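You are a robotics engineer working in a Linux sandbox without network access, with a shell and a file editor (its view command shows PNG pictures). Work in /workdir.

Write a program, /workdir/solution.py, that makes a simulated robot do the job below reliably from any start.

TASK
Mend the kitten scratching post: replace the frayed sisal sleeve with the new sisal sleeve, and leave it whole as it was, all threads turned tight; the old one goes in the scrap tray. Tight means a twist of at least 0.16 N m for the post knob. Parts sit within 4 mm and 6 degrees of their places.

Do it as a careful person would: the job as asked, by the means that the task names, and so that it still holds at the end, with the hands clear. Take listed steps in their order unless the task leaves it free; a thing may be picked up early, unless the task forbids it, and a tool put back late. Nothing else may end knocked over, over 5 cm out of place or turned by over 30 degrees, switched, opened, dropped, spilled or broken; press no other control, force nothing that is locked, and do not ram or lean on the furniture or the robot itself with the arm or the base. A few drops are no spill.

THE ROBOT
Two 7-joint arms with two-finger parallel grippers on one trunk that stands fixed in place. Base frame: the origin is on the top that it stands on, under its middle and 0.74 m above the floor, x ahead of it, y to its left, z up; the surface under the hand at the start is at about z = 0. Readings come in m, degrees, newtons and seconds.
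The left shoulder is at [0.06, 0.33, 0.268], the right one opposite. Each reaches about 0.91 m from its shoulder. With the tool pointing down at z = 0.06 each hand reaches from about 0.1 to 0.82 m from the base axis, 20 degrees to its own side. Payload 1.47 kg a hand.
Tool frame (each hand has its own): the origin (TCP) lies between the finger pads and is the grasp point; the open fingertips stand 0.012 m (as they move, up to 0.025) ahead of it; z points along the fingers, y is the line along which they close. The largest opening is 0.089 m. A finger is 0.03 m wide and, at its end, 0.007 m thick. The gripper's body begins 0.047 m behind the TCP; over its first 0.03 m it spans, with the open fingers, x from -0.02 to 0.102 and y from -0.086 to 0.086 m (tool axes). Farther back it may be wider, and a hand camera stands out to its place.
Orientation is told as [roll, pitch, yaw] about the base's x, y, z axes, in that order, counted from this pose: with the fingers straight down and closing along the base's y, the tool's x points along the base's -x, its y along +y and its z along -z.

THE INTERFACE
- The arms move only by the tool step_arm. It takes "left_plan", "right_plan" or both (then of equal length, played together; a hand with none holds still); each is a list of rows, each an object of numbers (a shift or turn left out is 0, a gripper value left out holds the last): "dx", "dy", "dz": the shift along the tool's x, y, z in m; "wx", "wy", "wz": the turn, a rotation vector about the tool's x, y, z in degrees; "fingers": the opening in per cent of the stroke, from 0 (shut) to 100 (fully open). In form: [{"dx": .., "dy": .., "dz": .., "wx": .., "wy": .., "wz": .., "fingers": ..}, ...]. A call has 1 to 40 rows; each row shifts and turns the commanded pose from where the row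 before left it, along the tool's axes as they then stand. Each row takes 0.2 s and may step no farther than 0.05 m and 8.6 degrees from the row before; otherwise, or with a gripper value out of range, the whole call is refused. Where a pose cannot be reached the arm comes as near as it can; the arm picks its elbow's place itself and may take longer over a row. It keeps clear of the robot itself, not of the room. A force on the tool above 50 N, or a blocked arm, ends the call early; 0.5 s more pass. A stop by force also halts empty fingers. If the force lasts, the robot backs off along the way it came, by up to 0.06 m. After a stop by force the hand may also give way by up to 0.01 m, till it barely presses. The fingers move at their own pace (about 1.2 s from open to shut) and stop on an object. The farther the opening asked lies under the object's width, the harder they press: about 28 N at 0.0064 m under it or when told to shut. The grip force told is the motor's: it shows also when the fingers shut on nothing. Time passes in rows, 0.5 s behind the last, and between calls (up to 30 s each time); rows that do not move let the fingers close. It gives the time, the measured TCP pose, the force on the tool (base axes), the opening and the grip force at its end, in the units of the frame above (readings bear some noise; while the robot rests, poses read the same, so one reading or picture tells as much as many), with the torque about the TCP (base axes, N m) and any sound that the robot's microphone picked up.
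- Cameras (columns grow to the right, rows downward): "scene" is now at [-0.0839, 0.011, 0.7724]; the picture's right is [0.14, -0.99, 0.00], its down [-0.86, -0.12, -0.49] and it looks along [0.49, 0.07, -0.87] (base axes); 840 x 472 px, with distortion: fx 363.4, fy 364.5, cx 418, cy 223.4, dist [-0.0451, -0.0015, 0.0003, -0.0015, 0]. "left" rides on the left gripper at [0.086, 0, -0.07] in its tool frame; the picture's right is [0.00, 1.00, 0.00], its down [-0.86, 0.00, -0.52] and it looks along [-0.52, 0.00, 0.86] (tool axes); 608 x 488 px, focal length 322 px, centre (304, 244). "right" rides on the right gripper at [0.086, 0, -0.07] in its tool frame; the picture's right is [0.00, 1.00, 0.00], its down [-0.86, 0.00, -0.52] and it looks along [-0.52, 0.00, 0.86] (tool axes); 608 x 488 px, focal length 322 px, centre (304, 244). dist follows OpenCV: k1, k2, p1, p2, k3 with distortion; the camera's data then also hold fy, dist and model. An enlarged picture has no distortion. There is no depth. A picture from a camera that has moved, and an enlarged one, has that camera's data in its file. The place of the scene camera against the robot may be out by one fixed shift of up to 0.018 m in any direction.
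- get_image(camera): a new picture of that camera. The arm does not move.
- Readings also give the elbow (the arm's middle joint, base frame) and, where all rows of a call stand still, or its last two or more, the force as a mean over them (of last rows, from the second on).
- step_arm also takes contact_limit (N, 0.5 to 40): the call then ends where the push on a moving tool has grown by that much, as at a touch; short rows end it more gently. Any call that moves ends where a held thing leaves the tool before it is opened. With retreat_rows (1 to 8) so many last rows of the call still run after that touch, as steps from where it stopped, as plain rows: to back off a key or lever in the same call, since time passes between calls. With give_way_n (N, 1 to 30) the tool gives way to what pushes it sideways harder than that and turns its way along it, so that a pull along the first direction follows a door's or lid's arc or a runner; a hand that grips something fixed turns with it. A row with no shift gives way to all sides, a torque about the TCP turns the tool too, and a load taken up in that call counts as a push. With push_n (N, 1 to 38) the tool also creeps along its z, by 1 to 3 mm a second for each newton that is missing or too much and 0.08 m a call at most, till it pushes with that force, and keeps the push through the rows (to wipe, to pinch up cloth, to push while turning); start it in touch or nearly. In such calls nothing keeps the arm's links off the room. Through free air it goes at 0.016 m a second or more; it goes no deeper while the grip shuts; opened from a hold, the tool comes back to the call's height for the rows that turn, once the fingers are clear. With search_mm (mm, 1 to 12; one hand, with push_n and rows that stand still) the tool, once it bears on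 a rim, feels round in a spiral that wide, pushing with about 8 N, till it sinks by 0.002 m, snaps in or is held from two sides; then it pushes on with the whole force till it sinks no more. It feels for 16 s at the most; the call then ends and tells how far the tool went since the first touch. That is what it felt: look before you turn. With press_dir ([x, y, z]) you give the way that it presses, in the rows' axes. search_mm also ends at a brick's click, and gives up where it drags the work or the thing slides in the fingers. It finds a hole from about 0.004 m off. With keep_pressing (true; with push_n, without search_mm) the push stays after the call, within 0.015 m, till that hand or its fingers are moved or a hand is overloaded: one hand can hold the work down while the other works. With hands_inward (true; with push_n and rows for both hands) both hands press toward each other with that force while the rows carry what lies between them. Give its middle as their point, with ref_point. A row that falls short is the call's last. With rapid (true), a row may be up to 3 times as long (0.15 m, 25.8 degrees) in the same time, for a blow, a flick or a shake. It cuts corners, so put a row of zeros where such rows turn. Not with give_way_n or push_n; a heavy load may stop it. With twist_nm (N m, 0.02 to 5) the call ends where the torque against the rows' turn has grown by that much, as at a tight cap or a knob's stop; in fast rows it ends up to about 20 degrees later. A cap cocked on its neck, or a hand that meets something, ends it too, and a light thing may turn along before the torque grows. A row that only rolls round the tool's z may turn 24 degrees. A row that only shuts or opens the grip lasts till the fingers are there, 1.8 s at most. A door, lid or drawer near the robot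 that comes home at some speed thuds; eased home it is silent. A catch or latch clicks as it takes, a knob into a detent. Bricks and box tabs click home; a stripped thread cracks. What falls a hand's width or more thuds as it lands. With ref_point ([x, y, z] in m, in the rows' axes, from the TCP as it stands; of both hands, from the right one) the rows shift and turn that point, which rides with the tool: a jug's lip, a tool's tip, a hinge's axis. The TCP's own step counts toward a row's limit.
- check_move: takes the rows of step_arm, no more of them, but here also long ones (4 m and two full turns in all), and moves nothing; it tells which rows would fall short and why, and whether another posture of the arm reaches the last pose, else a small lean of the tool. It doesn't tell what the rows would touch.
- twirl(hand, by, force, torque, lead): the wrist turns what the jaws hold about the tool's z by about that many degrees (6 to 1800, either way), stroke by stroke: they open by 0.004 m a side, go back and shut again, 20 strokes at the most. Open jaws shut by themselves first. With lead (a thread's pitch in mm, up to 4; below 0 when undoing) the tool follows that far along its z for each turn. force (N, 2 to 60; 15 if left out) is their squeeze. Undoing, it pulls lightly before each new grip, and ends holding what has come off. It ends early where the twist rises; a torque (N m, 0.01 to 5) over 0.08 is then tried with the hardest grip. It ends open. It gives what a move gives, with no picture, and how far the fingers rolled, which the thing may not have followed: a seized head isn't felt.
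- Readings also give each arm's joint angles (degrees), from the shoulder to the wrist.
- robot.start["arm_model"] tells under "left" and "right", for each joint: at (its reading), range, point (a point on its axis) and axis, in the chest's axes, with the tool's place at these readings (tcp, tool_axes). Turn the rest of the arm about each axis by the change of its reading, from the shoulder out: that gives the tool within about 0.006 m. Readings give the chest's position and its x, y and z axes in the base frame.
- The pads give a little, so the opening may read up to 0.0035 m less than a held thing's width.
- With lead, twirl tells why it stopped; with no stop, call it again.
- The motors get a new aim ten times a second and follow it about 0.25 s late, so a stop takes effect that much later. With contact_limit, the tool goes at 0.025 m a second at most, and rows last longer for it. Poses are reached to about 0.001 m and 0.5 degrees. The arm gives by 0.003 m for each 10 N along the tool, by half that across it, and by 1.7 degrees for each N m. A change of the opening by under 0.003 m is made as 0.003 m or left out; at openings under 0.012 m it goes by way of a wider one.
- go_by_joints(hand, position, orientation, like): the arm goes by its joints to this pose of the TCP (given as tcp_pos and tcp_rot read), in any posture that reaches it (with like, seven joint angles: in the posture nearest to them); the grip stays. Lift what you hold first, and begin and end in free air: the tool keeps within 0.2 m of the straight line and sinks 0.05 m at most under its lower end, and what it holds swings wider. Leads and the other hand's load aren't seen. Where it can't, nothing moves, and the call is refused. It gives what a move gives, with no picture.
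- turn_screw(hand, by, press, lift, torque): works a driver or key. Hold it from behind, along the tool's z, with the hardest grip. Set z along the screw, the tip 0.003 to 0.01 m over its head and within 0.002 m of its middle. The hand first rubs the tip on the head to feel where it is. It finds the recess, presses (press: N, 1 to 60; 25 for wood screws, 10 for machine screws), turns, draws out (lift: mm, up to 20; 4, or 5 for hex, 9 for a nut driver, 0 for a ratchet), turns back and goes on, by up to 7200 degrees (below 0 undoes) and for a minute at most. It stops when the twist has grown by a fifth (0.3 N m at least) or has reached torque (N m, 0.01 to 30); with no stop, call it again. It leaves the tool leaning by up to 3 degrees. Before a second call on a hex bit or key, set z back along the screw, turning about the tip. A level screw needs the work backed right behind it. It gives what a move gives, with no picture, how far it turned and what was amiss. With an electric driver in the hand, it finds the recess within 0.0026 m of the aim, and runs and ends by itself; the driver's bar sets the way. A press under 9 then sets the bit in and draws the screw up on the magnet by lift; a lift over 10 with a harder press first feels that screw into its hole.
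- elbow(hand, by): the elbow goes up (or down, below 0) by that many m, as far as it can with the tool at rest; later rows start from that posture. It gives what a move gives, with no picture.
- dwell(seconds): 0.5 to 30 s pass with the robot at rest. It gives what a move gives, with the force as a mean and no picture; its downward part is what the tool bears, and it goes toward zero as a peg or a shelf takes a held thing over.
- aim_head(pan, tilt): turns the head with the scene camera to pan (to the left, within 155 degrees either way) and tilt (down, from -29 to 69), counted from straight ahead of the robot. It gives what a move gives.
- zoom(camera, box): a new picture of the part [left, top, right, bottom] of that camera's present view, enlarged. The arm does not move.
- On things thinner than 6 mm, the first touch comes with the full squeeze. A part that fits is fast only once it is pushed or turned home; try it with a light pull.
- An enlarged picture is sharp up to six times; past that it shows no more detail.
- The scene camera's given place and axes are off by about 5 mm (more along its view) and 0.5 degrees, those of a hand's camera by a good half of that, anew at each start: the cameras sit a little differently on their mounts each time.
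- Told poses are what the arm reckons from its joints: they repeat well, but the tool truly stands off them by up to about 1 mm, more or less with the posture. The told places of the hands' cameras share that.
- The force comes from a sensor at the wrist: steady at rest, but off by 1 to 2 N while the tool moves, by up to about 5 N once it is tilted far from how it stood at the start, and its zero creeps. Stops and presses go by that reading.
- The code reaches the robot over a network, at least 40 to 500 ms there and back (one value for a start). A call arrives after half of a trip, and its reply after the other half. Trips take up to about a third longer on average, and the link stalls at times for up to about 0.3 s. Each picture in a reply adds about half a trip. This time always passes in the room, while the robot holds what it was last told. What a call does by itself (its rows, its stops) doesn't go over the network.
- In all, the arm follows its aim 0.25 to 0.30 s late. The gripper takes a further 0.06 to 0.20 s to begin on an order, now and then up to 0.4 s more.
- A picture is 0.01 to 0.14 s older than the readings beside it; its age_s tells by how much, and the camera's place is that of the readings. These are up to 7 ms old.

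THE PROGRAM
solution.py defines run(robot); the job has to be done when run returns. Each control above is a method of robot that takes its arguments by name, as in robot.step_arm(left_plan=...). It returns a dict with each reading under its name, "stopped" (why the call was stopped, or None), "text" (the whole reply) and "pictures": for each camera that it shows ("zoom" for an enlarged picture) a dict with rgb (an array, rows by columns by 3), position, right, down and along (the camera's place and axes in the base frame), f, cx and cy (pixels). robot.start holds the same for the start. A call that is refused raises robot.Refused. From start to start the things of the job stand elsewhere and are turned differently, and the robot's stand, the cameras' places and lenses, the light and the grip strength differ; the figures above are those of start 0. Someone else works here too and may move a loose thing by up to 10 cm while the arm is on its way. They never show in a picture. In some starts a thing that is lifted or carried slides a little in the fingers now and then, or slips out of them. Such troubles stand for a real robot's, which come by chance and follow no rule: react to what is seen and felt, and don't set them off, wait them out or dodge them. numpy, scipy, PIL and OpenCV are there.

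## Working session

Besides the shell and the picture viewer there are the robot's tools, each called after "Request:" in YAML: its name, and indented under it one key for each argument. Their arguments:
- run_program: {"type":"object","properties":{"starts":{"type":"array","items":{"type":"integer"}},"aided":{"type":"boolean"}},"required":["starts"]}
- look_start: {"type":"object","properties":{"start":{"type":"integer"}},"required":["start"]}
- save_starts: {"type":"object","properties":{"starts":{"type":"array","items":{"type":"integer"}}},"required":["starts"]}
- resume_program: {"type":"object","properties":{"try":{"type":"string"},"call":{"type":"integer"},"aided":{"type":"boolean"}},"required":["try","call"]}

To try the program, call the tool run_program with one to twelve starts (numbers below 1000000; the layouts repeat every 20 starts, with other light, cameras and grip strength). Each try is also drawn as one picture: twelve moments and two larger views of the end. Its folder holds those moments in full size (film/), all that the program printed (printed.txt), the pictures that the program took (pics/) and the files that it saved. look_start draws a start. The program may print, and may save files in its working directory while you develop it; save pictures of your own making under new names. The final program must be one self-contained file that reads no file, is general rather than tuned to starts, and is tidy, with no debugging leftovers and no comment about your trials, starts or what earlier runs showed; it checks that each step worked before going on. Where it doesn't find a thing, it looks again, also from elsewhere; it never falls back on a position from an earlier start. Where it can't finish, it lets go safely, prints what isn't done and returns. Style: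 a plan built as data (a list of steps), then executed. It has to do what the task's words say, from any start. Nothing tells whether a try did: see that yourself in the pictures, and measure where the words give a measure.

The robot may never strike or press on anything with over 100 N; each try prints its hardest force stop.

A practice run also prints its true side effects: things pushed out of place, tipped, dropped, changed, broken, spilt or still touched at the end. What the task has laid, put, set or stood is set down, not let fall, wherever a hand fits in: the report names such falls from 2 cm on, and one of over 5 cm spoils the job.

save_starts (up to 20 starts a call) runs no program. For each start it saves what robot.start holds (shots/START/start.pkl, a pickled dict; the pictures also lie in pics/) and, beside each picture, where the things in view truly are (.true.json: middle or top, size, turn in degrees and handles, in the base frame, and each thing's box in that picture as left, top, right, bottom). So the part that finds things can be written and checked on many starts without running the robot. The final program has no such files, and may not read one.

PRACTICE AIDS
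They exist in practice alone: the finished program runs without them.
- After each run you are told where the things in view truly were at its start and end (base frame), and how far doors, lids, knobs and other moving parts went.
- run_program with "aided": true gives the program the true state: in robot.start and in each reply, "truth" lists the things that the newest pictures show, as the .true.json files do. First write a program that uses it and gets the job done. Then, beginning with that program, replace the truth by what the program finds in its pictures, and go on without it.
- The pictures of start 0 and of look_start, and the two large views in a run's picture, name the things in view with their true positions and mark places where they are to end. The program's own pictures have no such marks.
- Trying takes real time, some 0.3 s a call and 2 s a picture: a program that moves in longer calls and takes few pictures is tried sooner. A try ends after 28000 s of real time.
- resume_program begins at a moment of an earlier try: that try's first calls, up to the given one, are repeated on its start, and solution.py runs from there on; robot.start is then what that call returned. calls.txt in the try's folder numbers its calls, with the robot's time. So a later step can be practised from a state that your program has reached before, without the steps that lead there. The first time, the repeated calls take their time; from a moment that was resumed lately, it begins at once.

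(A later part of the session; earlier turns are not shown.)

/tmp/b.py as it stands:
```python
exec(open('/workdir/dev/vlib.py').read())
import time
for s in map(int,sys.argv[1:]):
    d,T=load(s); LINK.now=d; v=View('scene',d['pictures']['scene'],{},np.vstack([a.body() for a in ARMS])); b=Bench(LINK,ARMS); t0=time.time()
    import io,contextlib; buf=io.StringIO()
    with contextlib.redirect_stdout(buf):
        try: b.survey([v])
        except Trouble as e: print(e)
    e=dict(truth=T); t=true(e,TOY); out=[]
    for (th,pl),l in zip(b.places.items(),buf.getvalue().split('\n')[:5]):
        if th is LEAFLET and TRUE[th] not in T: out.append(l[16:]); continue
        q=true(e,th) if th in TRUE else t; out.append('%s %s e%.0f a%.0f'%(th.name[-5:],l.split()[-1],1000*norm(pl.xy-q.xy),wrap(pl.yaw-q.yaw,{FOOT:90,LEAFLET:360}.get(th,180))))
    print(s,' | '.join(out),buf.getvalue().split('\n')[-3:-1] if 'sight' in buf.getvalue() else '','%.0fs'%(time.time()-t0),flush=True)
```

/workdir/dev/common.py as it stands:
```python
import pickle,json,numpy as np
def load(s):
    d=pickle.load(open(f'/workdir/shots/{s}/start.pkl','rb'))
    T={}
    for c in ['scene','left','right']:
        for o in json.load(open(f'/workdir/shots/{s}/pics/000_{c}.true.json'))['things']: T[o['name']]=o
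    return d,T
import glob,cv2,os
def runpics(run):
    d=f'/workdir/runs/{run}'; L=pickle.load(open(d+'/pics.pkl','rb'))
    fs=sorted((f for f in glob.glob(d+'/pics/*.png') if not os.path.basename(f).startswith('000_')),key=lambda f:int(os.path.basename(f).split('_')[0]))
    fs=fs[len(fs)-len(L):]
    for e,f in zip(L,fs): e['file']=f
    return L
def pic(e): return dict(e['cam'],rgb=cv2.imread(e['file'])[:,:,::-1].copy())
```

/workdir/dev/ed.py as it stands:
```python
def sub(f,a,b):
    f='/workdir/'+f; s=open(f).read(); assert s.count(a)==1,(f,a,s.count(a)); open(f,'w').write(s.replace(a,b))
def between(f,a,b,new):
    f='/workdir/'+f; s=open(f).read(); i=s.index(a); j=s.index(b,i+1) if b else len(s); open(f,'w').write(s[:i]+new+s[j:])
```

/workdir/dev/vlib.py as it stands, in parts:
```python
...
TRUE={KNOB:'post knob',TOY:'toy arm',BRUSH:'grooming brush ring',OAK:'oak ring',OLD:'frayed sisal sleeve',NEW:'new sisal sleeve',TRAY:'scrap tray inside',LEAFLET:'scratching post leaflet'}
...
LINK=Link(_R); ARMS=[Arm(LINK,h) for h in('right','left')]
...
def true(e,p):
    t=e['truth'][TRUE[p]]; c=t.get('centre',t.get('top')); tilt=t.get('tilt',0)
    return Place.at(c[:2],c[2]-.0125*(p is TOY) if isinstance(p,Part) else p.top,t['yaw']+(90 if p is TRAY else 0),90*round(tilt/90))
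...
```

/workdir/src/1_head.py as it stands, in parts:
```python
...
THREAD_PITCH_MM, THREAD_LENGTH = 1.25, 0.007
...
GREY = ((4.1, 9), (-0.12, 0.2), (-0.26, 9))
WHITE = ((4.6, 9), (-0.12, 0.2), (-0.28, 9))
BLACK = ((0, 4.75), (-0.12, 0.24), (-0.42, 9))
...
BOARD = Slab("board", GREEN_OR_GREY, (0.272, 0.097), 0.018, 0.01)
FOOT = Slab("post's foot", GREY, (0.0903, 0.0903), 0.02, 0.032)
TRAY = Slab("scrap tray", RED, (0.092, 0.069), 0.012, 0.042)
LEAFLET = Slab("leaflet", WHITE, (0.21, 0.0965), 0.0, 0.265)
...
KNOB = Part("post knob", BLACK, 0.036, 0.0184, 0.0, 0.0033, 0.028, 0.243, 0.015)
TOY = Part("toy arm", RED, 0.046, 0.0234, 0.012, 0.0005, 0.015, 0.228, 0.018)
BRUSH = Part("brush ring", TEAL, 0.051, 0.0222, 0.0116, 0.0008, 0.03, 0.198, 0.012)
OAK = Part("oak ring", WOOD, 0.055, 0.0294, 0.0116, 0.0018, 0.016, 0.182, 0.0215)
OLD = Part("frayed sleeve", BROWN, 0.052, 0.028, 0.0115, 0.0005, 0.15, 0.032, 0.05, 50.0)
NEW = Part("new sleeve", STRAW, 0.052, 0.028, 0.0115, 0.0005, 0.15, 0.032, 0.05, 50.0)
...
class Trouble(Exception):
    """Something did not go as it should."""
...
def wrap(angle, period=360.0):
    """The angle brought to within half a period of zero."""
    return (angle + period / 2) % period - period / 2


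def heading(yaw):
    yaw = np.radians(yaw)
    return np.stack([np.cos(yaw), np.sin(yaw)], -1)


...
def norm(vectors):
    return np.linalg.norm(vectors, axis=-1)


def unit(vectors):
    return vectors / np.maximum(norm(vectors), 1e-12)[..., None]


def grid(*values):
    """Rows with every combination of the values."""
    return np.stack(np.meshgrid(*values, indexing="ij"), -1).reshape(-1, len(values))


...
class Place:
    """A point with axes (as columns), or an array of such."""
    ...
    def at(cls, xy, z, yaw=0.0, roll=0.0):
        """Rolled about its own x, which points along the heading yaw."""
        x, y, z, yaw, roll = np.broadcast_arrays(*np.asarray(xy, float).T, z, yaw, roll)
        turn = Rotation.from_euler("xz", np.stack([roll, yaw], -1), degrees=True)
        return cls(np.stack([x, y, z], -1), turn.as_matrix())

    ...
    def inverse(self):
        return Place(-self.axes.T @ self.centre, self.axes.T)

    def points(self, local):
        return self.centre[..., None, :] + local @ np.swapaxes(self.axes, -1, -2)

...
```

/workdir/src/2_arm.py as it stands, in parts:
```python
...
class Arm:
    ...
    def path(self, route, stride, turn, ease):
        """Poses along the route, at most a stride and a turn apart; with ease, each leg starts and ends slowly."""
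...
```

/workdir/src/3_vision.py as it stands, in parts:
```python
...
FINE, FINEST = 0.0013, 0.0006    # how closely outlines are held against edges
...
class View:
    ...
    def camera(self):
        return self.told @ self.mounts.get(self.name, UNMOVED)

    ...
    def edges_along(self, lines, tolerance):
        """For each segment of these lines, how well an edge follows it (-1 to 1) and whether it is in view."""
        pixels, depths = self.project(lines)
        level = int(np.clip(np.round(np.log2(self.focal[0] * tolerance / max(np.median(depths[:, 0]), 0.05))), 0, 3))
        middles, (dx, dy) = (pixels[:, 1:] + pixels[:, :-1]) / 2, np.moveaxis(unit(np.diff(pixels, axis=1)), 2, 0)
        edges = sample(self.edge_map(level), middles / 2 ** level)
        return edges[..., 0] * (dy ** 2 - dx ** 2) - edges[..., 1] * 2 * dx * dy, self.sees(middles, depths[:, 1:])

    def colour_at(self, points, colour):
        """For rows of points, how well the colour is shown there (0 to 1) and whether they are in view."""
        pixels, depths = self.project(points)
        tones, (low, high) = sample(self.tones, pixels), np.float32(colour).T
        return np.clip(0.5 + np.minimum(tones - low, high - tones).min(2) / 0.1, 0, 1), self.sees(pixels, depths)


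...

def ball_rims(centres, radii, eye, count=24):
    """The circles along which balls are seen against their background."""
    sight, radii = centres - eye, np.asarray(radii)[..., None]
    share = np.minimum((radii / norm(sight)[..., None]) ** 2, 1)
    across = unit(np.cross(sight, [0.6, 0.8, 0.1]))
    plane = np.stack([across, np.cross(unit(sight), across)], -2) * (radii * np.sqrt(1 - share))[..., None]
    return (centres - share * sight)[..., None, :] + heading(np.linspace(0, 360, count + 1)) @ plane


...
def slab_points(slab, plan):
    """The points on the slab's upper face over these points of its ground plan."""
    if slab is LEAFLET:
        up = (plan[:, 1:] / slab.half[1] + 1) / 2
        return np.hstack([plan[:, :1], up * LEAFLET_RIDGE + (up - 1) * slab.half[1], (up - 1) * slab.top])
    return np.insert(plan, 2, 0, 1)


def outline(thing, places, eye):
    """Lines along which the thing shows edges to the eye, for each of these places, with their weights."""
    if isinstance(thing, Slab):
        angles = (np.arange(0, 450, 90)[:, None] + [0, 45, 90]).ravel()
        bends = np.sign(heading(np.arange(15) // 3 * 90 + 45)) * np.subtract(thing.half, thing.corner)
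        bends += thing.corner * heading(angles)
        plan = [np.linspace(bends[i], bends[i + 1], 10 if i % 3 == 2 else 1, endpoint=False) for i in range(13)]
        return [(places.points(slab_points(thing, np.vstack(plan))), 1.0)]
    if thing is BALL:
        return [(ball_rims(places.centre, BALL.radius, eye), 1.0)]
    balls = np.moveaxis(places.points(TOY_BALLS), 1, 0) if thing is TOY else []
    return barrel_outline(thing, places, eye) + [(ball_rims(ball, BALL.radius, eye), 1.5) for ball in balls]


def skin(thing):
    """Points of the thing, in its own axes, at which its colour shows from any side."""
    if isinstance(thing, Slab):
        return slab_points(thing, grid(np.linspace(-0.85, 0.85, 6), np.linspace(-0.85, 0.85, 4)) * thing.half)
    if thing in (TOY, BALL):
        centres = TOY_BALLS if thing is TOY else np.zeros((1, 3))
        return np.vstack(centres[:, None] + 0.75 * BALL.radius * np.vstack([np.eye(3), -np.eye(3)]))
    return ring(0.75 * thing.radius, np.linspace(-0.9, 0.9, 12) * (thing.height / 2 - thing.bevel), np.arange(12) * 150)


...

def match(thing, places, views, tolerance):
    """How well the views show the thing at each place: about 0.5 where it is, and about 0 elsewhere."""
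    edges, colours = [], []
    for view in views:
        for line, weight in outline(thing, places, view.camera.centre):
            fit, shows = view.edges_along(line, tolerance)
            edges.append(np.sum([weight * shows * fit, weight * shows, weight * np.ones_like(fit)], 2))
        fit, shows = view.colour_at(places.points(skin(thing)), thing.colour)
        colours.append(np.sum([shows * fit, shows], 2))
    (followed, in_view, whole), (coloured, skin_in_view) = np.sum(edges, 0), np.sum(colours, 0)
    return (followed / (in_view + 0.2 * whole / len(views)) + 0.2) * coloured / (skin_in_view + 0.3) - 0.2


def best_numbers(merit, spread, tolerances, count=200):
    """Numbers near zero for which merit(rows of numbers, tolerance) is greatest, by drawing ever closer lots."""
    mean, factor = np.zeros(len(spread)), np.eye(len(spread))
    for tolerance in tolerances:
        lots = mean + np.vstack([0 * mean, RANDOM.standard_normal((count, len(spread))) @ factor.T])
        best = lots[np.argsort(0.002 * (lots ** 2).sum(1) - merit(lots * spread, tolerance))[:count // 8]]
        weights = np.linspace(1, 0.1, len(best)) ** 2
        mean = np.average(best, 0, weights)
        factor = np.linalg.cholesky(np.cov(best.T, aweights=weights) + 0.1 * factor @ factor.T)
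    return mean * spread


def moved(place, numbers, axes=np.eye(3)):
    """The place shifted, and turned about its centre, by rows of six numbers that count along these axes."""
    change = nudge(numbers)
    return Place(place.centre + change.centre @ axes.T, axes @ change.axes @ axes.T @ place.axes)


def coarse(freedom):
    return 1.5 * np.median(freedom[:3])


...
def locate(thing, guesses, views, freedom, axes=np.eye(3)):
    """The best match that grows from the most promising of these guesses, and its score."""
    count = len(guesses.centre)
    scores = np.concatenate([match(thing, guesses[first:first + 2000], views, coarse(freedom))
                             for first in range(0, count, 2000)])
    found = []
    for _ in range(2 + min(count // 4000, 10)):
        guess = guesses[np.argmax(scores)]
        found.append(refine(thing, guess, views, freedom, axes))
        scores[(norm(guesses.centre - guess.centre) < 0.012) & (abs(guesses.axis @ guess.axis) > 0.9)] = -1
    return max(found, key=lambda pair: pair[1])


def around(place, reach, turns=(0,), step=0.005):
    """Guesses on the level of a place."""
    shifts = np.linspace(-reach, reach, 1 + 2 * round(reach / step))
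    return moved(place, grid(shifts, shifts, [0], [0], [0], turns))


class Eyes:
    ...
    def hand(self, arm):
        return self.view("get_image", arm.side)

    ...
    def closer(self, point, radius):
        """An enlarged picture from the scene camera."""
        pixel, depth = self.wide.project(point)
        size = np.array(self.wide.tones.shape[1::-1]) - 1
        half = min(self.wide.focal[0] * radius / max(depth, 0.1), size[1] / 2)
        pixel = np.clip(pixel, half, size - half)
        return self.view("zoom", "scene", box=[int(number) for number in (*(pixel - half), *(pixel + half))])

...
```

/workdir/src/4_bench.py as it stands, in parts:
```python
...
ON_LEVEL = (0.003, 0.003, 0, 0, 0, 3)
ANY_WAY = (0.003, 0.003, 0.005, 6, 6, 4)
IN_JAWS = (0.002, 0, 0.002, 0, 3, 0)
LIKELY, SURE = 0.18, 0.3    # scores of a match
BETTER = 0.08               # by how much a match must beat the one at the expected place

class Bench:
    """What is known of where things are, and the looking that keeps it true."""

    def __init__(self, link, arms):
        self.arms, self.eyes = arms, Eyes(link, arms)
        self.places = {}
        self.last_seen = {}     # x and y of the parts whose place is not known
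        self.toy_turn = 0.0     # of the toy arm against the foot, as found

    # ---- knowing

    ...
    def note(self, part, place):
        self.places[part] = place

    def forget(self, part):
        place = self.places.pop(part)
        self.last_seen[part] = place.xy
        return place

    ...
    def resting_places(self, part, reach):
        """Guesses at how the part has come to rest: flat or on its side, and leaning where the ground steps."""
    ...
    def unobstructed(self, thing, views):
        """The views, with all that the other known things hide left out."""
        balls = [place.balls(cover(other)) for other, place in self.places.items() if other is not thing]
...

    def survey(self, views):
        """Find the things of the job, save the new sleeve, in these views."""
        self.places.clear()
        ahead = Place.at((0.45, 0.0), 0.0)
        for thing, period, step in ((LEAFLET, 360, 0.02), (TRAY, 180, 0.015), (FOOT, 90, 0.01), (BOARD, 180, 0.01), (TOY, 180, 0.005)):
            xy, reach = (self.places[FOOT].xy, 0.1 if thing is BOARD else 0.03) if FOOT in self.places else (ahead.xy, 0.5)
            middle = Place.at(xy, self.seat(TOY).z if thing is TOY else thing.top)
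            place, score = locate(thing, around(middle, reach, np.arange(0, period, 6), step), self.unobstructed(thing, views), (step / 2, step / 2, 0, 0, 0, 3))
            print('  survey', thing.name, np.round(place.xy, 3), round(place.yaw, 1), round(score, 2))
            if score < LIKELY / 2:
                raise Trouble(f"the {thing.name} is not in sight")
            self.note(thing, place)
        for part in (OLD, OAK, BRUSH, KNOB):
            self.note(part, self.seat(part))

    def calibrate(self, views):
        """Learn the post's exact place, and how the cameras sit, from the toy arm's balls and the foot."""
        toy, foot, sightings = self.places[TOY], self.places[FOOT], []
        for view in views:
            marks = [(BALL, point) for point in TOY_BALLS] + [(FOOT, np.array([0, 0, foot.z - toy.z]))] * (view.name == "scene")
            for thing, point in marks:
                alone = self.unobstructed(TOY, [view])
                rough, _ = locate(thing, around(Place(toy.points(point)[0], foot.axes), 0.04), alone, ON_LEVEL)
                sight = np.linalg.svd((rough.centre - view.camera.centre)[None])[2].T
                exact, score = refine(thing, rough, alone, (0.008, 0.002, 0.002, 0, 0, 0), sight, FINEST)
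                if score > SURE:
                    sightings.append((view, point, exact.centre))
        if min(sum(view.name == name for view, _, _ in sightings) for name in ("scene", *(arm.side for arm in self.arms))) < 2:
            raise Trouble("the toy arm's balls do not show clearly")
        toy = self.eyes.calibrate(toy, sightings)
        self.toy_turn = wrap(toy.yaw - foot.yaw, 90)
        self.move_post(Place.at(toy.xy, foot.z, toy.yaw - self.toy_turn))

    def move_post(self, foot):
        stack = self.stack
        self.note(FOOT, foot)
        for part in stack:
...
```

View /tmp/m.png

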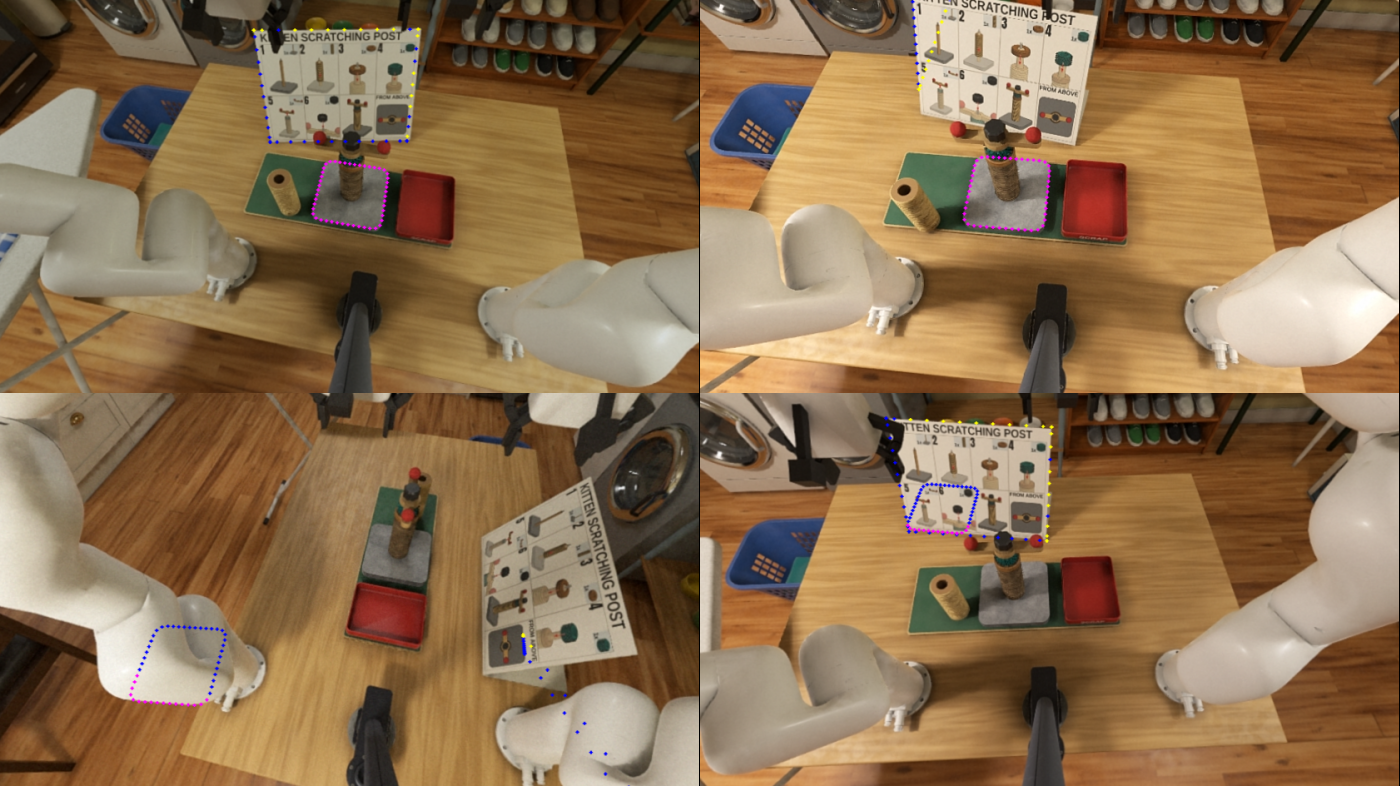

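```bash
cd /workdir && cat > /tmp/e.py <<'E'
import sys; sys.path.insert(0,'/workdir/dev')
from ed import *
sub('src/1_head.py','WHITE = ((4.6, 9), (-0.12, 0.2), (-0.28, 9))','WHITE = ((4.5, 9), (-0.12, 0.2), (-0.33, 9))')
f='src/3_vision.py'
between(f,'def match(','def best_numbers','''def match(thing, places, views, tolerance):
    """How well the views show the thing at each place: about 0.5 where it is, and about 0 elsewhere."""
    edges, colours = [], []
    for view in views:
        for line, weight in outline(thing, places, view.camera.centre):
            fit, shows = view.edges_along(line, tolerance)
            edges.append(np.sum([weight * shows * fit, weight * shows], 2))
        fit, shows = view.colour_at(places.points(skin(thing)), thing.colour)
        colours.append(np.sum([shows * fit, shows], 2))
    (followed, outline_seen), (coloured, skin_seen) = np.sum(edges, 0), np.sum(colours, 0)
    return (followed / (np.maximum(outline_seen, 32) + 4) + 0.2) * coloured / (skin_seen + 0.3) - 0.2


''')
sub(f,'eye, count=24)','eye, count=32)')
sub(f,'eye), 1.5) for ball','eye), 1.0) for ball')
sub(f,'''        return [(places.points(slab_points(thing, np.vstack(plan))), 1.0)]''','''        line = places.points(slab_points(thing, np.vstack(plan)))
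        normal = unit(np.cross(line[:, 12] - line[:, 0], line[:, 24] - line[:, 0]))
        return [(line, np.clip(2 * (normal * unit(eye - line[:, 0])).sum(1, keepdims=True), 0, 1))]''')
sub(f,'grid(np.linspace(-0.85, 0.85, 6), np.linspace(-0.85, 0.85, 4)) * thing.half)\n    if','(np.arange(0.5, 24)[:, None] * [1 / 24, 0.382] % 1 - 0.5) * 1.9 * thing.half)\n    if')
E
python3 /tmp/e.py
export OMP_NUM_THREADS=1 OPENBLAS_NUM_THREADS=1; python3 /tmp/b.py $(seq 0 9) > /tmp/o1 & python3 /tmp/b.py $(seq 10 19) > /tmp/o2; wait; cat /tmp/o1 /tmp/o2; cp /tmp/b.py dev/v_survey.py
```

```text
0  [0.561 0.071] -81.0 0.35 |  tray 0.56 e10 a-1 |  foot 0.46 e9 a0 | board 0.22 e6 a-0 | y arm 0.44 e9 a-0  4s
1 aflet 0.34 e3 a-0 |  tray 0.58 e7 a0 |  foot 0.46 e5 a0 | board 0.21 e3 a-0 | y arm 0.46 e3 a-1  4s
2 aflet 0.25 e4 a-0 |  tray 0.55 e8 a0 |  foot 0.48 e7 a0 | board 0.21 e7 a-0 | y arm 0.45 e7 a-0  4s
3 aflet 0.3 e13 a1 |  tray 0.64 e16 a-0 |  foot 0.44 e12 a-0 | board 0.18 e42 a2 | y arm 0.44 e13 a-0  5s
4  [ 0.577 -0.056] -86.2 0.39 |  tray 0.57 e20 a-1 |  foot 0.49 e22 a-0 | board 0.25 e25 a-1 | y arm 0.44 e22 a-1  4s
5  [0.564 0.162] -77.7 0.3 |  tray 0.53 e7 a1 |  foot 0.4 e10 a1 | board 0.23 e11 a1 | y arm 0.46 e11 a1  4s
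6  [0.581 0.175] -89.2 0.43 |  tray 0.6 e7 a-1 |  foot 0.46 e10 a-0 | board 0.25 e12 a0 | y arm 0.43 e9 a-1  5s
7 aflet 0.25 e31 a-0 |  tray 0.57 e14 a0 |  foot 0.38 e16 a1 | board 0.17 e11 a0 | y arm 0.4 e17 a1  5s
8 aflet 0.33 e7 a-1 |  tray 0.66 e4 a0 |  foot 0.45 e2 a0 | board 0.19 e7 a2 | y arm 0.4 e3 a1  4s
9 aflet 0.32 e33 a-0 |  tray 0.64 e16 a-0 |  foot 0.38 e403 a1 ['  survey board [ 0.293 -0.364] 4.1 0.04', 'the board is not in sight'] 4s
10  [0.582 0.121] -83.0 0.28 |  tray 0.54 e21 a1 |  foot 0.46 e19 a1 | board 0.17 e19 a0 | y arm 0.43 e19 a0  4s
11 aflet 0.37 e11 a-0 |  tray 0.64 e11 a0 |  foot 0.47 e8 a1 | board 0.28 e7 a1 | y arm 0.45 e7 a0  4s
12  [0.629 0.048] -95.4 0.38 |  tray 0.5 e23 a-0 |  foot 0.43 e23 a0 | board 0.2 e27 a-1 | y arm 0.44 e22 a-0  4s
13  [ 0.633 -0.038] -93.8 0.44 |  tray 0.53 e21 a0 |  foot 0.46 e20 a0 | board 0.18 e19 a-0 | y arm 0.47 e20 a-0  5s
14 aflet 0.32 e8 a-0 |  tray 0.56 e10 a-0 |  foot 0.45 e9 a-0 | board 0.23 e5 a-0 | y arm 0.45 e8 a-1  5s
15 aflet 0.41 e12 a0 |  tray 0.58 e14 a-1 |  foot 0.52 e13 a-0 | board 0.26 e12 a-1 | y arm 0.46 e11 a-0  4s
16  [0.554 0.062] -96.8 0.34 |  tray 0.57 e18 a-0 |  foot 0.46 e19 a0 | board 0.22 e22 a0 | y arm 0.44 e18 a0  4s
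17  [0.552 0.091] -93.0 0.27 |  tray 0.61 e11 a0 |  foot 0.39 e10 a0 | board 0.24 e10 a-0 | y arm 0.43 e9 a0  4s
18  [0.583 0.177] -97.6 0.4 |  tray 0.64 e8 a-0 |  foot 0.4 e7 a0 | board 0.2 e3 a1 | y arm 0.41 e8 a0  4s
19 aflet 0.14 e4 a0 |  tray 0.62 e4 a-0 |  foot 0.45 e2 a0 | board 0.21 e6 a1 | y arm 0.45 e3 a0  4s
```

```bash
cd /workdir && cat > /tmp/e.py <<'E'
import sys; sys.path.insert(0,'/workdir/dev')
from ed import *
sub('src/1_head.py','WHITE = ((4.5, 9), (-0.12, 0.2), (-0.33, 9))','WHITE = ((4.5, 9), (-0.12, 0.25), (-0.34, 9))')
f='src/3_vision.py'
between(f,'def match(','def best_numbers','''def colouring(thing, places, views):
    """For each place, what share of the thing has its colour in the views."""
    fits, shows = np.concatenate([view.colour_at(places.points(skin(thing)), thing.colour) for view in views], 2)
    return (shows * fits).sum(1) / (shows.sum(1) + 0.3)


def match(thing, places, views, tolerance):
    """How well the views show the thing at each place: about 0.5 where it is, and about 0 elsewhere."""
    followed = seen = 0
    for view in views:
        for line, weight in outline(thing, places, view.camera.centre):
            fits, shows = view.edges_along(line, tolerance)
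            followed, seen = followed + (weight * shows * fits).sum(1), seen + (weight * shows).sum(1)
    return (followed / (np.maximum(seen, 32) + 4) + 0.2) * colouring(thing, places, views) - 0.2


''')
between(f,'    count = len(guesses.centre)','        guess = guesses','''    scores, found = np.full(len(guesses.z), -0.5), []
    for batch in np.array_split(np.arange(len(scores)), 1 + len(scores) // 2000):
        batch = batch[colouring(thing, guesses[batch], views) > 0.3]
        if len(batch):
            scores[batch] = match(thing, guesses[batch], views, coarse(freedom))
    for _ in range(3 + min(len(scores) // 4000, 9)):
''')
f='src/4_bench.py'
between(f,'    def survey(','        for part in (OLD, OAK','''    def survey(self, views):
        """Find the things of the job, save the new sleeve, in these views."""
        self.places.clear()
        for thing, reach, step, period in SURVEY:
            xy = self.places[TOY].xy if TOY in self.places else (reach, 0.0)
            middle = Place.at(xy, TOY.seat + TOY.height / 2 if thing is TOY else thing.top)
            place, score = locate(thing, around(middle, reach, np.arange(0, period, 6), step),
                                  self.unobstructed(thing, views), (step / 2, step / 2, 0, 0, 0, 3))
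            print('  survey', thing.name, np.round(place.xy, 3), round(place.yaw, 1), round(score, 2))
            if score < LIKELY / 2:
                raise Trouble(f"the {thing.name} is not in sight")
            self.note(thing, place)
''')
sub(f,'''

class Bench:''','''
# What to look for first, how far round (the toy arm, once that is found), in what steps and over what turn.
SURVEY = [(LEAFLET, 0.5, 0.02, 360), (TRAY, 0.5, 0.015, 180), (TOY, 0.4, 0.008, 180), (FOOT, 0.03, 0.006, 90),
          (BOARD, 0.06, 0.006, 180)]


class Bench:''')
s=open('/workdir/'+f).read().rstrip('\n')+'''

    def recheck(self, thing, place, guesses, views, freedom, axes=np.eye(3)):
        """The place, or one that grows from the guesses and matches clearly better; with its score."""
        views = self.unobstructed(thing, views)
        score = match(thing, place[None], views, FINE)[0]
        other, other_score = locate(thing, guesses, views, freedom, axes)
        print('  recheck', thing.name, round(score, 2), round(other_score, 2), np.round(1000 * (other.centre - place.centre) @ axes, 1), np.round(Rotation.from_matrix(other.axes @ place.axes.T).as_rotvec(degrees=True) @ axes, 1))
        return (other, other_score) if other_score > max(score + BETTER, LIKELY) else (place, score)

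    def look_over(self, arm=None):
        """See whether the post, the tray or the leaflet has been moved; an arm's camera then looks at the tray."""
        scene = self.eyes.closer(self.places[FOOT].centre, 0.28)
        for slab in (LEAFLET, TRAY, FOOT):
            views = [self.eyes.hand(arm) if arm and slab is TRAY else scene]
            known = self.places[slab]
            place, score = self.recheck(slab, known, around(known, 0.13, np.arange(-30, 31, 6), 0.008), views, ON_LEVEL)
            if score > SURE and slab is FOOT:
                self.move_post(place)
            elif score > SURE:
                self.note(slab, place)

    def settle(self, part, guesses, views):
        """The part's place and its score: resting as one of the guesses does, unless it clearly lies otherwise."""
        place, _ = locate(part, guesses, self.unobstructed(part, views), ON_LEVEL)
        return self.recheck(part, place, place[None], views, ANY_WAY)

    def confirm(self, part, arm):
        """With the hand over the part, see where exactly that is; tells whether it is still about there."""
        known = self.places[part]
        if part in self.stack:
            self.look_over()
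            if part is not TOY:
                return True
        turns = [0] if known.tilt < 1 and part is not TOY else np.arange(-24, 25, 8)
        place, score = self.settle(part, around(self.places[part], 0.035, turns), [self.eyes.hand(arm)])
        print('  confirm', part.name, round(score, 2), np.round(place.centre, 4), round(place.tilt), round(place.yaw, 1))
        self.note(part, place)
        if score < LIKELY:
            self.forget(part)
        return part in self.places

    def in_hand(self, part, grasp, arm):
        """The held part's place in the tool frame."""
        tool, shifts = arm.tool, np.arange(-0.015, 0.016, 0.003)
        guesses = moved(tool @ grasp, grid(shifts, [0], shifts, [0], np.arange(-20, 21, 5), [0]), tool.axes)
        place, _ = self.recheck(part, tool @ grasp, guesses, [self.eyes.hand(arm)], IN_JAWS, tool.axes)
        return tool.inverse() @ place

    def search(self, part, hand_views, least):
        """Look for the part on the rod and all round where it was last; tells whether it scores at least this much."""
        views = [*hand_views[-4:], self.eyes.closer(self.places[FOOT].centre, 0.35)]
        top = max([FOOT.top] + [other.seat + other.height for other in self.stack])
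        on_rod = Place.at(self.places[FOOT].xy, (KNOB.seat + THREAD_LENGTH if part is KNOB else top) + part.height / 2)
        place, score = max(self.settle(part, self.resting_places(part, 0.45), views),
                           locate(part, around(on_rod, 0, np.arange(0, 180, 6)), views, (0.001, 0.001, 0, 0, 0, 3)),
                           key=lambda pair: pair[1])
        print('  search', part.name, round(score, 2), np.round(place.centre, 4), round(place.tilt), round(place.yaw, 1))
        if score >= least:
            self.note(part, place)
        return part in self.places


'''
open('/workdir/'+f,'w').write(s)
E
python3 /tmp/e.py
export OMP_NUM_THREADS=1 OPENBLAS_NUM_THREADS=1; python3 /tmp/b.py $(seq 0 9) > /tmp/o1 & python3 /tmp/b.py $(seq 10 19) > /tmp/o2; wait; cat /tmp/o1 /tmp/o2
```

```text
0  [0.561 0.071] -81.0 0.35 |  tray 0.56 e10 a-1 | y arm 0.44 e9 a-0 |  foot 0.46 e9 a0 | board 0.22 e6 a-0  4s
1 aflet 0.35 e3 a-0 |  tray 0.58 e7 a0 | y arm 0.46 e3 a-1 |  foot 0.46 e4 a0 | board 0.21 e3 a-0  4s
2 aflet 0.29 e16 a-1 |  tray 0.55 e8 a0 | y arm 0.45 e7 a-0 |  foot 0.48 e7 a0 | board 0.21 e7 a-0  4s
3 aflet 0.33 e13 a1 |  tray 0.64 e16 a-0 | y arm 0.44 e13 a-0 |  foot 0.46 e12 a-0 | board 0.18 e42 a2  4s
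4  [ 0.577 -0.056] -86.1 0.39 |  tray 0.57 e20 a-1 | y arm 0.44 e22 a-1 |  foot 0.49 e22 a-0 | board 0.25 e25 a-1  4s
5  [0.564 0.162] -77.7 0.31 |  tray 0.53 e7 a1 | y arm 0.46 e11 a1 |  foot 0.37 e11 a1 | board 0.23 e12 a0  4s
6  [0.581 0.175] -89.2 0.44 |  tray 0.6 e7 a-1 | y arm 0.43 e9 a-1 |  foot 0.46 e10 a-0 | board 0.25 e12 a0  4s
7 aflet 0.25 e31 a-0 |  tray 0.57 e14 a-0 | y arm 0.4 e17 a1 |  foot 0.38 e16 a1 | board 0.17 e11 a0  4s
8 aflet 0.33 e7 a-1 |  tray 0.66 e4 a0 | y arm 0.4 e3 a1 |  foot 0.43 e2 a1 | board 0.19 e6 a2  4s
9 aflet 0.32 e33 a-0 |  tray 0.64 e16 a-0 | y arm 0.38 e24 a-0 |  foot 0.38 e16 a0 | board 0.23 e30 a0  3s
10  [0.582 0.121] -83.0 0.3 |  tray 0.54 e21 a1 | y arm 0.43 e19 a0 |  foot 0.46 e19 a1 | board 0.17 e19 a0  4s
11 aflet 0.38 e11 a-0 |  tray 0.64 e11 a0 | y arm 0.45 e7 a0 |  foot 0.47 e8 a1 | board 0.28 e7 a1  4s
12  [0.629 0.048] -95.4 0.38 |  tray 0.5 e23 a-0 | y arm 0.44 e22 a-0 |  foot 0.42 e23 a0 | board 0.23 e24 a-0  4s
13  [ 0.632 -0.038] -94.4 0.45 |  tray 0.53 e21 a0 | y arm 0.47 e20 a-0 |  foot 0.46 e20 a0 | board 0.18 e20 a-0  4s
14 aflet 0.32 e8 a-0 |  tray 0.56 e10 a-0 | y arm 0.45 e8 a-1 |  foot 0.45 e9 a-0 | board 0.23 e5 a-0  4s
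15 aflet 0.42 e13 a0 |  tray 0.58 e14 a-1 | y arm 0.46 e11 a-0 |  foot 0.52 e13 a-0 | board 0.26 e12 a-1  4s
16  [0.554 0.062] -96.7 0.34 |  tray 0.58 e18 a-0 | y arm 0.44 e18 a0 |  foot 0.46 e19 a0 | board 0.22 e22 a0  4s
17  [0.557 0.09 ] -91.7 0.27 |  tray 0.61 e11 a-0 | y arm 0.43 e9 a0 |  foot 0.39 e10 a0 | board 0.24 e10 a-0  4s
18  [0.583 0.177] -97.5 0.41 |  tray 0.64 e8 a-0 | y arm 0.41 e8 a-0 |  foot 0.4 e7 a0 | board 0.21 e3 a0  4s
19 aflet 0.27 e1 a-0 |  tray 0.62 e4 a-0 | y arm 0.45 e3 a0 |  foot 0.45 e3 a0 | board 0.21 e6 a1  4s
```

```bash
cd /workdir && cat > /tmp/e.py <<'E'
import sys; sys.path.insert(0,'/workdir/dev')
from ed import *
f='src/4_bench.py'
sub(f,'''toy.yaw - self.toy_turn))
''','''toy.yaw - self.toy_turn))
        for slab in (LEAFLET, TRAY, BOARD):
            guesses = around(self.places[slab], 0.06, (-3, 0, 3))
            self.note(slab, locate(slab, guesses, self.unobstructed(slab, views), ON_LEVEL)[0])
''')
E
python3 /tmp/e.py
cat >> dev/vlib.py <<'E'
import io,contextlib,time
@contextlib.contextmanager
def quiet():
    b=io.StringIO()
    with contextlib.redirect_stdout(b): yield b
def setup(run):
    L=runpics(run); b=Bench(LINK,ARMS); M=b.eyes.mounts
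    S=[view(e,M) for e in L if e['args']['camera']=='scene'][:2]; H=[view(e,M) for e in L if e['tag'] in('hand','calib')][:8]
    with quiet(): b.survey(S[:1]); b.arms=[a for a in ARMS if any(h.name==a.side for h in H)]; b.calibrate(H+S); b.arms=ARMS
    return L,b,H,S
E
cat > /tmp/b.py <<'E'
exec(open('/workdir/dev/vlib.py').read())
for run in sys.argv[1:]:
    t0=time.time(); L,b,H,S=setup(run); e=[e for e in L if e['tag'] in('hand','calib')][:8][-1]; t=true(e,TOY); out=[]
    for th in (TOY,FOOT,TRAY,BOARD,LEAFLET):
        if th is LEAFLET and TRUE[th] not in e['truth']: continue
        q=true(e,th) if th in TRUE else t; pl=b.places[th]; out.append('%s e%.1f a%.1f'%(th.name[-4:],1000*norm(pl.xy-q.xy),wrap(pl.yaw-q.yaw,{FOOT:90,LEAFLET:360}.get(th,180))))
    t1=time.time(); b.eyes.closer=lambda *a:S[1]
    with quiet() as o: b.search(NEW,H[::3],0)
    p=b.places[NEW]; s1=o.getvalue().split('search new sleeve')[1].split()[0]
    neg=[]
    if 0 or run>'010':
      for part in (NEW,OAK,KNOB):
        from dataclasses import replace
        with quiet() as o: b.search(replace(part,name='x'),H[::3],1)
        neg.append(o.getvalue().split('search x')[1].strip())
    print(run,' | '.join(out),'NEW',s1,np.round(1000*(p.centre-true(e,NEW).centre),1),round(p.tilt),'%.0f+%.0fs'%(t1-t0,time.time()-t1),*['\n    neg '+n for n in neg],flush=True)
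E
export OMP_NUM_THREADS=1 OPENBLAS_NUM_THREADS=1; python3 /tmp/b.py 011_start1 011_start2 008_start0 008_start4 008_start5 009_start3 > /tmp/o1 & python3 /tmp/b.py 011_start9 012_start3 009_start4 009_start7 009_start9 009_start10 > /tmp/o2; wait; cat /tmp/o1 /tmp/o2
```

```text
011_start1  arm e0.3 a-0.1 | foot e0.3 a0.3 | tray e0.5 a0.4 | oard e0.8 a0.2 | flet e2.2 a-0.4 NEW 0.51 [-0.2  2.2 -0. ] 0 8+22s 
    neg 0.26 [ 0.616 -0.186  0.026] 90 -0.4 
    neg 0.21 [0.221 0.508 0.028] 90 86.0 
    neg 0.35 [-0.103 -0.026  0.017] 81 17.8
011_start2  arm e0.1 a0.0 | foot e0.1 a0.3 | tray e1.0 a0.3 | oard e1.6 a0.5 | flet e5.1 a0.0 NEW 0.58 [-0.5  1.5 -0. ] 0 8+23s 
    neg 0.31 [-0.021  0.124  0.026] 90 8.8 
    neg 0.27 [-0.146 -0.053  0.028] 90 5.5 
    neg 0.29 [-0.142 -0.033  0.018] 90 5.9
008_start0  arm e0.2 a-0.2 | foot e0.2 a-0.1 | tray e0.9 a-0.1 | oard e1.6 a0.5 | flet e5.6 a-0.3 NEW 0.51 [ 0.4  1.8 -0. ] 0 6+6s
008_start4  arm e0.4 a0.0 | foot e0.4 a-0.3 | tray e0.8 a-0.3 | oard e1.3 a-0.2 | flet e2.5 a-1.3 NEW 0.43 [-0.9  1.3 -0. ] 0 6+6s
008_start5  arm e0.2 a0.0 | foot e0.2 a0.6 | tray e1.2 a-0.2 | oard e1.6 a0.5 | flet e3.2 a0.1 NEW 0.46 [-0.1  1.4 -0. ] 0 6+7s
011_start9  arm e23.7 a-0.2 | foot e0.4 a0.3 | tray e1.0 a-0.2 | oard e3.0 a-0.0 | flet e2.0 a-0.3 NEW 0.41 [ 1.1 -0.5 -0. ] 0 7+25s 
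    neg 0.24 [ 0.112 -0.215  0.026] 90 59.7 
    neg 0.26 [ 0.052 -0.068  0.028] 90 7.1 
    neg 0.33 [0.502 0.02  0.05 ] 94 166.4
012_start3  arm e0.3 a-0.1 | foot e0.3 a0.0 | tray e1.2 a-0.5 | oard e1.1 a0.2 | flet e5.5 a0.3 NEW 0.49 [-0.2  0.3 -0. ] 0 9+22s 
    neg 0.26 [-0.062 -0.154  0.026] 90 31.7 
    neg 0.35 [-0.145  0.397  0.028] 90 87.7 
    neg 0.27 [-0.109 -0.084  0.028] 80 37.1Traceback (most recent call last):
  File "/tmp/b.py", line 8, in <module>
    with quiet() as o: b.search(NEW,H[::3],0)
                       ~~~~~~~~^^^^^^^^^^^^^^
  File "/workdir/src/4_bench.py", line 207, in search
    views = [*hand_views[-4:], self.eyes.closer(self.places[FOOT].centre, 0.35)]
                               ~~~~~~~~~~~~~~~~^^^^^^^^^^^^^^^^^^^^^^^^^^^^^^^^
  File "/tmp/b.py", line 7, in <lambda>
    t1=time.time(); b.eyes.closer=lambda *a:S[1]
                                            ~^^^
IndexError: list index out of range
Traceback (most recent call last):
  File "/tmp/b.py", line 8, in <module>
    with quiet() as o: b.search(NEW,H[::3],0)
                       ~~~~~~~~^^^^^^^^^^^^^^
  File "/workdir/src/4_bench.py", line 207, in search
    views = [*hand_views[-4:], self.eyes.closer(self.places[FOOT].centre, 0.35)]
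                               ~~~~~~~~~~~~~~~~^^^^^^^^^^^^^^^^^^^^^^^^^^^^^^^^
  File "/tmp/b.py", line 7, in <lambda>
    t1=time.time(); b.eyes.closer=lambda *a:S[1]
                                            ~^^^
IndexError: list index out of range
```

```bash
cd /workdir && cat > /tmp/e.py <<'E'
import sys; sys.path.insert(0,'/workdir/dev')
from ed import *
f='src/4_bench.py'
sub(f,'''        for part in (OLD, OAK, BRUSH, KNOB):
''','''        self.toy_turn = wrap(self.places[TOY].yaw - self.places[FOOT].yaw)
        for part in (OLD, OAK, BRUSH, TOY, KNOB):
''')
sub(f,'''        self.toy_turn = wrap(toy.yaw - foot.yaw, 90)
''','')
f='src/3_vision.py'
between(f,'    followed = seen = 0','def best_numbers','''    scores = witnesses = 0
    for view in views:
        followed = seen = 0
        for line, weight in outline(thing, places, view.camera.centre):
            fits, shows = view.edges_along(line, tolerance)
            followed, seen = followed + (weight * shows * fits).sum(1), seen + (weight * shows).sum(1)
        scores, witnesses = scores + followed / (np.maximum(seen, 32) + 4), witnesses + np.minimum(seen / 32, 1)
    return (scores / np.maximum(witnesses, (1 + len(views)) / 2) + 0.2) * colouring(thing, places, views) - 0.2


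''')
E
python3 /tmp/e.py; sed -i 's/lambda \*a:S\[1\]/lambda *a:S[-1]/' /tmp/b.py; cp /tmp/b.py dev/v_calib.py
cat > /tmp/c.py <<'E'
exec(open('/workdir/dev/vlib.py').read())
from collections import defaultdict
D=defaultdict(list); rng=np.random.default_rng(0)
for run in ['010_start1','011_start1','011_start2','011_start9','012_start3']:
    L,b,H,S=setup(run); M=b.eyes.mounts
    for e in L[:60]:
        k,_,name=e['tag'].partition(' '); p={p.name:p for p in TRUE}.get(name)
        if k=='foot':
            for q in (KNOB,TOY,BRUSH,OAK,OLD,NEW): b.places[q]=true(e,q)
            del b.places[max((OLD,NEW),key=lambda q:b.places[q].z)]
            v=view(e,M); b.eyes.closer=lambda *a:v; keep=dict(b.places)
            with quiet() as o: b.look_over()
            D['foot','over'].append(o.getvalue().split('foot')[1].strip().split(' [')[:2]); b.places=keep
        if k not in('held','confirm') or e['args']['camera']=='scene': continue
        for q in (KNOB,TOY,BRUSH,OAK,OLD,NEW): b.places[q]=true(e,q)
        v=view(e,M); b.eyes.hand=lambda a:v; b.look_over_=0; arm=[a for a in ARMS if a.side==v.name][0]; t=true(e,p)
        if k=='held':
            del b.places[p]
            with quiet() as o: b.in_hand(p,arm.tool.inverse()@t,arm)
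            D[k,name].append(' '.join(o.getvalue().split(name)[1].split()).replace('[ ','[').replace(' ]',']'))
        elif p not in b.stack:
            b.places[p]=moved(t,np.r_[rng.normal(0,.008,2),0,0,0,0])
            with quiet() as o: b.confirm(p,arm)
            s=o.getvalue().split('confirm '+name)[1].split()[0]; err=np.round(1000*(b.places[p].centre-t.centre),1) if p in b.places else None; tl=round(b.places[p].tilt) if p in b.places else 0; neg=[]
            for a in range(0,360,60):
                b.places[p]=moved(t,np.r_[.075*heading(a),0,0,0,0])
                with quiet() as o: b.confirm(p,arm)
                neg.append(float(o.getvalue().split('confirm '+name)[1].split()[0]))
            D[k,name].append(f'{s} {err} t{tl} neg {max(neg)}')
for k in sorted(D): print(*k,*D[k],sep=' | ')
E
cp /tmp/c.py dev/v_confirm.py
export OMP_NUM_THREADS=1 OPENBLAS_NUM_THREADS=1; python3 /tmp/b.py 011_start1 011_start2 011_start9 012_start3 009_start4 009_start7 009_start9 009_start10 > /tmp/o1 & python3 /tmp/c.py > /tmp/o2; wait; cat /tmp/o1 /tmp/o2
```

```text
011_start1  arm e0.3 a-0.1 | foot e0.3 a1.0 | tray e1.0 a0.1 | oard e0.8 a0.2 | flet e2.2 a-0.4 NEW 0.48 [ 0.  2. -0.] 0 8+24s 
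    neg 0.21 [0.538 0.405 0.026] 90 5.6 
    neg 0.2 [ 0.127 -0.187  0.028] 90 80.3 
    neg 0.1 [0.502 0.005 0.071] 90 -0.5
011_start2  arm e0.1 a0.0 | foot e0.1 a0.7 | tray e1.0 a0.1 | oard e1.7 a0.4 | flet e5.0 a0.0 NEW 0.54 [-0.5  1.4 -0. ] 0 8+23s 
    neg 0.24 [0.481 0.251 0.026] 90 -1.0 
    neg 0.2 [0.112 0.228 0.028] 90 96.8 
    neg 0.26 [0.309 0.099 0.042] 99 2.2
011_start9  arm e0.4 a-0.2 | foot e0.4 a0.3 | tray e1.0 a-0.2 | oard e1.7 a0.0 | flet e2.0 a-0.3 NEW 0.46 [ 1.1 -0.1 -0. ] 0 8+27s 
    neg 0.17 [0.308 0.177 0.026] 90 -1.0 
    neg 0.21 [ 0.666 -0.09   0.037] 90 0.1 
    neg 0.12 [ 0.498 -0.019  0.05 ] 90 160.2
012_start3  arm e0.3 a-0.1 | foot e0.3 a-0.1 | tray e1.1 a-0.5 | oard e0.6 a-0.4 | flet e5.5 a0.4 NEW 0.46 [-0.3  0.4 -0. ] 0 9+22s 
    neg 0.22 [0.495 0.462 0.026] 90 8.0 
    neg 0.18 [ 0.13  -0.225  0.028] 90 80.9 
    neg 0.07 [-0.075 -0.043  0.018] 90 119.3
009_start4  arm e0.4 a0.2 | foot e0.4 a0.9 | tray e1.6 a-0.2 | oard e0.4 a-0.3 | flet e10.0 a-0.2 NEW 0.44 [-0.7  0.8 -0. ] 0 6+7s
009_start7  arm e0.6 a0.0 | foot e0.6 a-0.2 | tray e0.4 a-0.2 | oard e0.5 a0.0 | flet e1.2 a1.5 NEW 0.46 [-0.9  0.7 -0. ] 0 6+7s
009_start9  arm e0.6 a-0.3 | foot e0.6 a0.3 | tray e1.8 a-0.5 | oard e1.5 a-0.2 | flet e3.7 a-0.7 NEW 0.52 [ 0.8  0.5 -0. ] 0 6+8s
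009_start10  arm e0.1 a0.0 | foot e0.1 a0.5 | tray e0.6 a-0.1 | oard e0.3 a-0.2 | flet e3.0 a0.3 NEW 0.41 [-1.3  1.  -0. ] 0 6+7s
confirm | brush ring | 0.46 [ 0.1 -0.5  0. ] t0 neg 0.45 | 0.45 [1.  0.1 0. ] t0 neg 0.4 | 0.36 [ 0.2 -2.   0. ] t0 neg 0.38 | 0.45 [-0.9  0.4  0. ] t0 neg 0.41
confirm | frayed sleeve | 0.52 [ 0.8 -0.6 -1.8] t92 neg 0.26 | 0.51 [0.  0.6 0. ] t90 neg 0.27 | 0.52 [0.1 0.2 0. ] t90 neg 0.3
confirm | new sleeve | 0.3 [-1.1  0.8  0. ] t0 neg 0.32 | 0.32 [-0.9  0.1  0. ] t0 neg 0.31 | 0.35 [-1.6  1.3  0. ] t0 neg 0.31 | 0.28 [1.6 0.3 0. ] t0 neg 0.22 | 0.35 [-1.2 -0.   0. ] t0 neg 0.23
confirm | oak ring | 0.47 [-0.1 -0.9  0. ] t0 neg 0.24 | 0.44 [-0.   1.4  0. ] t0 neg 0.16 | 0.51 [-1.2 -0.4  0. ] t0 neg 0.15
confirm | post knob | 0.4 [0.5 0.1 0. ] t0 neg 0.06 | 0.38 [ 0.5 -0.2  0. ] t0 neg 0.06 | 0.45 [0.4 0.6 0. ] t0 neg 0.14 | 0.39 [ 0.5 -1.   0. ] t0 neg 0.21 | 0.43 [-0.7  0.9  0. ] t0 neg 0.03
confirm | toy arm | 0.6 [0.4 0.6 0. ] t0 neg 0.69 | 0.62 [0.3 0.6 0. ] t0 neg 0.27 | 0.62 [ 0.2 -0.5  0. ] t0 neg 0.71 | 0.6 [-0.1  0.9  0. ] t0 neg 0.7
foot | over | ['0.46 0.49', '-0.3  0.4  0. ]'] | ['-0.2 0.09', '-14.3  55.5   0. ]'] | ['0.5 0.53', '-0.9 -0.3  0. ]'] | ['0.5 0.53', '-1.1 -0.1  0. ]'] | ['0.51 0.53', '-0.9  0.2  0. ]']
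held | brush ring | 0.37 0.43 [-0.4 0. -0.8] [-0. -1.8 0.] | 0.26 0.37 [-10. 0. 6.] [-0. -8.5 0.] | 0.31 0.37 [-9.6 0. 7.] [0. -6.2 -0.] | 0.36 0.46 [-1.7 0. -0.3] [0. -0.4 -0.]
held | frayed sleeve | 0.3 0.35 [7.7 -0. 8.8] [0. 3.1 -0.] | 0.27 0.29 [11.8 0. 14.3] [-0. 0.6 0.] | 0.31 0.34 [1.1 0. 0.1] [-0. -0.7 0.] | 0.26 0.34 [-0.6 0. 2.2] [-0. -0. 0.] | 0.29 0.29 [8.6 -0. 2.8] [0. -4.2 0.] | -0.02 0.04 [-17.7 0. 9.6] [0. 13.5 -0.]
held | new sleeve | 0.18 0.25 [-10.5 0. 11.1] [0. -13.7 0.] | 0.2 0.35 [13.1 -0. 13.2] [-0. 2.5 -0.] | 0.21 0.37 [11.7 0. 12.9] [0. 2.8 0.] | 0.24 0.31 [13.1 0. 12.1] [0. 2.8 -0.] | 0.16 0.32 [11.9 -0. 13.2] [-0. 2.4 -0.] | 0.17 0.32 [11.7 -0. 13.6] [0. 0.2 0.]
held | oak ring | 0.25 0.3 [-15.9 -0. 7.5] [-0. 8.6 0.] | 0.16 0.24 [-12.6 0. 4.9] [-0. 10.9 -0.] | 0.21 0.25 [-0.8 0. 0.8] [0. -24.2 0.] | 0.04 0.14 [-4.3 0. 15.5] [-0. -1.7 -0.]
held | post knob | 0.21 0.33 [3.9 0. -2.5] [0. -30.8 0.] | 0.21 0.27 [-4.1 -0. 2.8] [-0. -6.6 -0.] | 0.2 0.29 [4.8 -0. -2.9] [-0. -29.1 -0.] | 0.21 0.34 [3.1 0. -1.8] [0. -31. 0.] | 0.19 0.26 [-5.2 -0. 1.3] [0. 8.7 -0.]
held | toy arm | 0.53 0.55 [-0. 0. 0.8] [-0. -0.3 0.] | 0.51 0.53 [-1. 0. 0.8] [-0. -0.8 -0.] | 0.54 0.57 [-0.2 -0. -0.1] [0. -0.8 -0.] | 0.5 0.52 [-0.6 -0. 0.2] [-0. -0.1 0.]
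```

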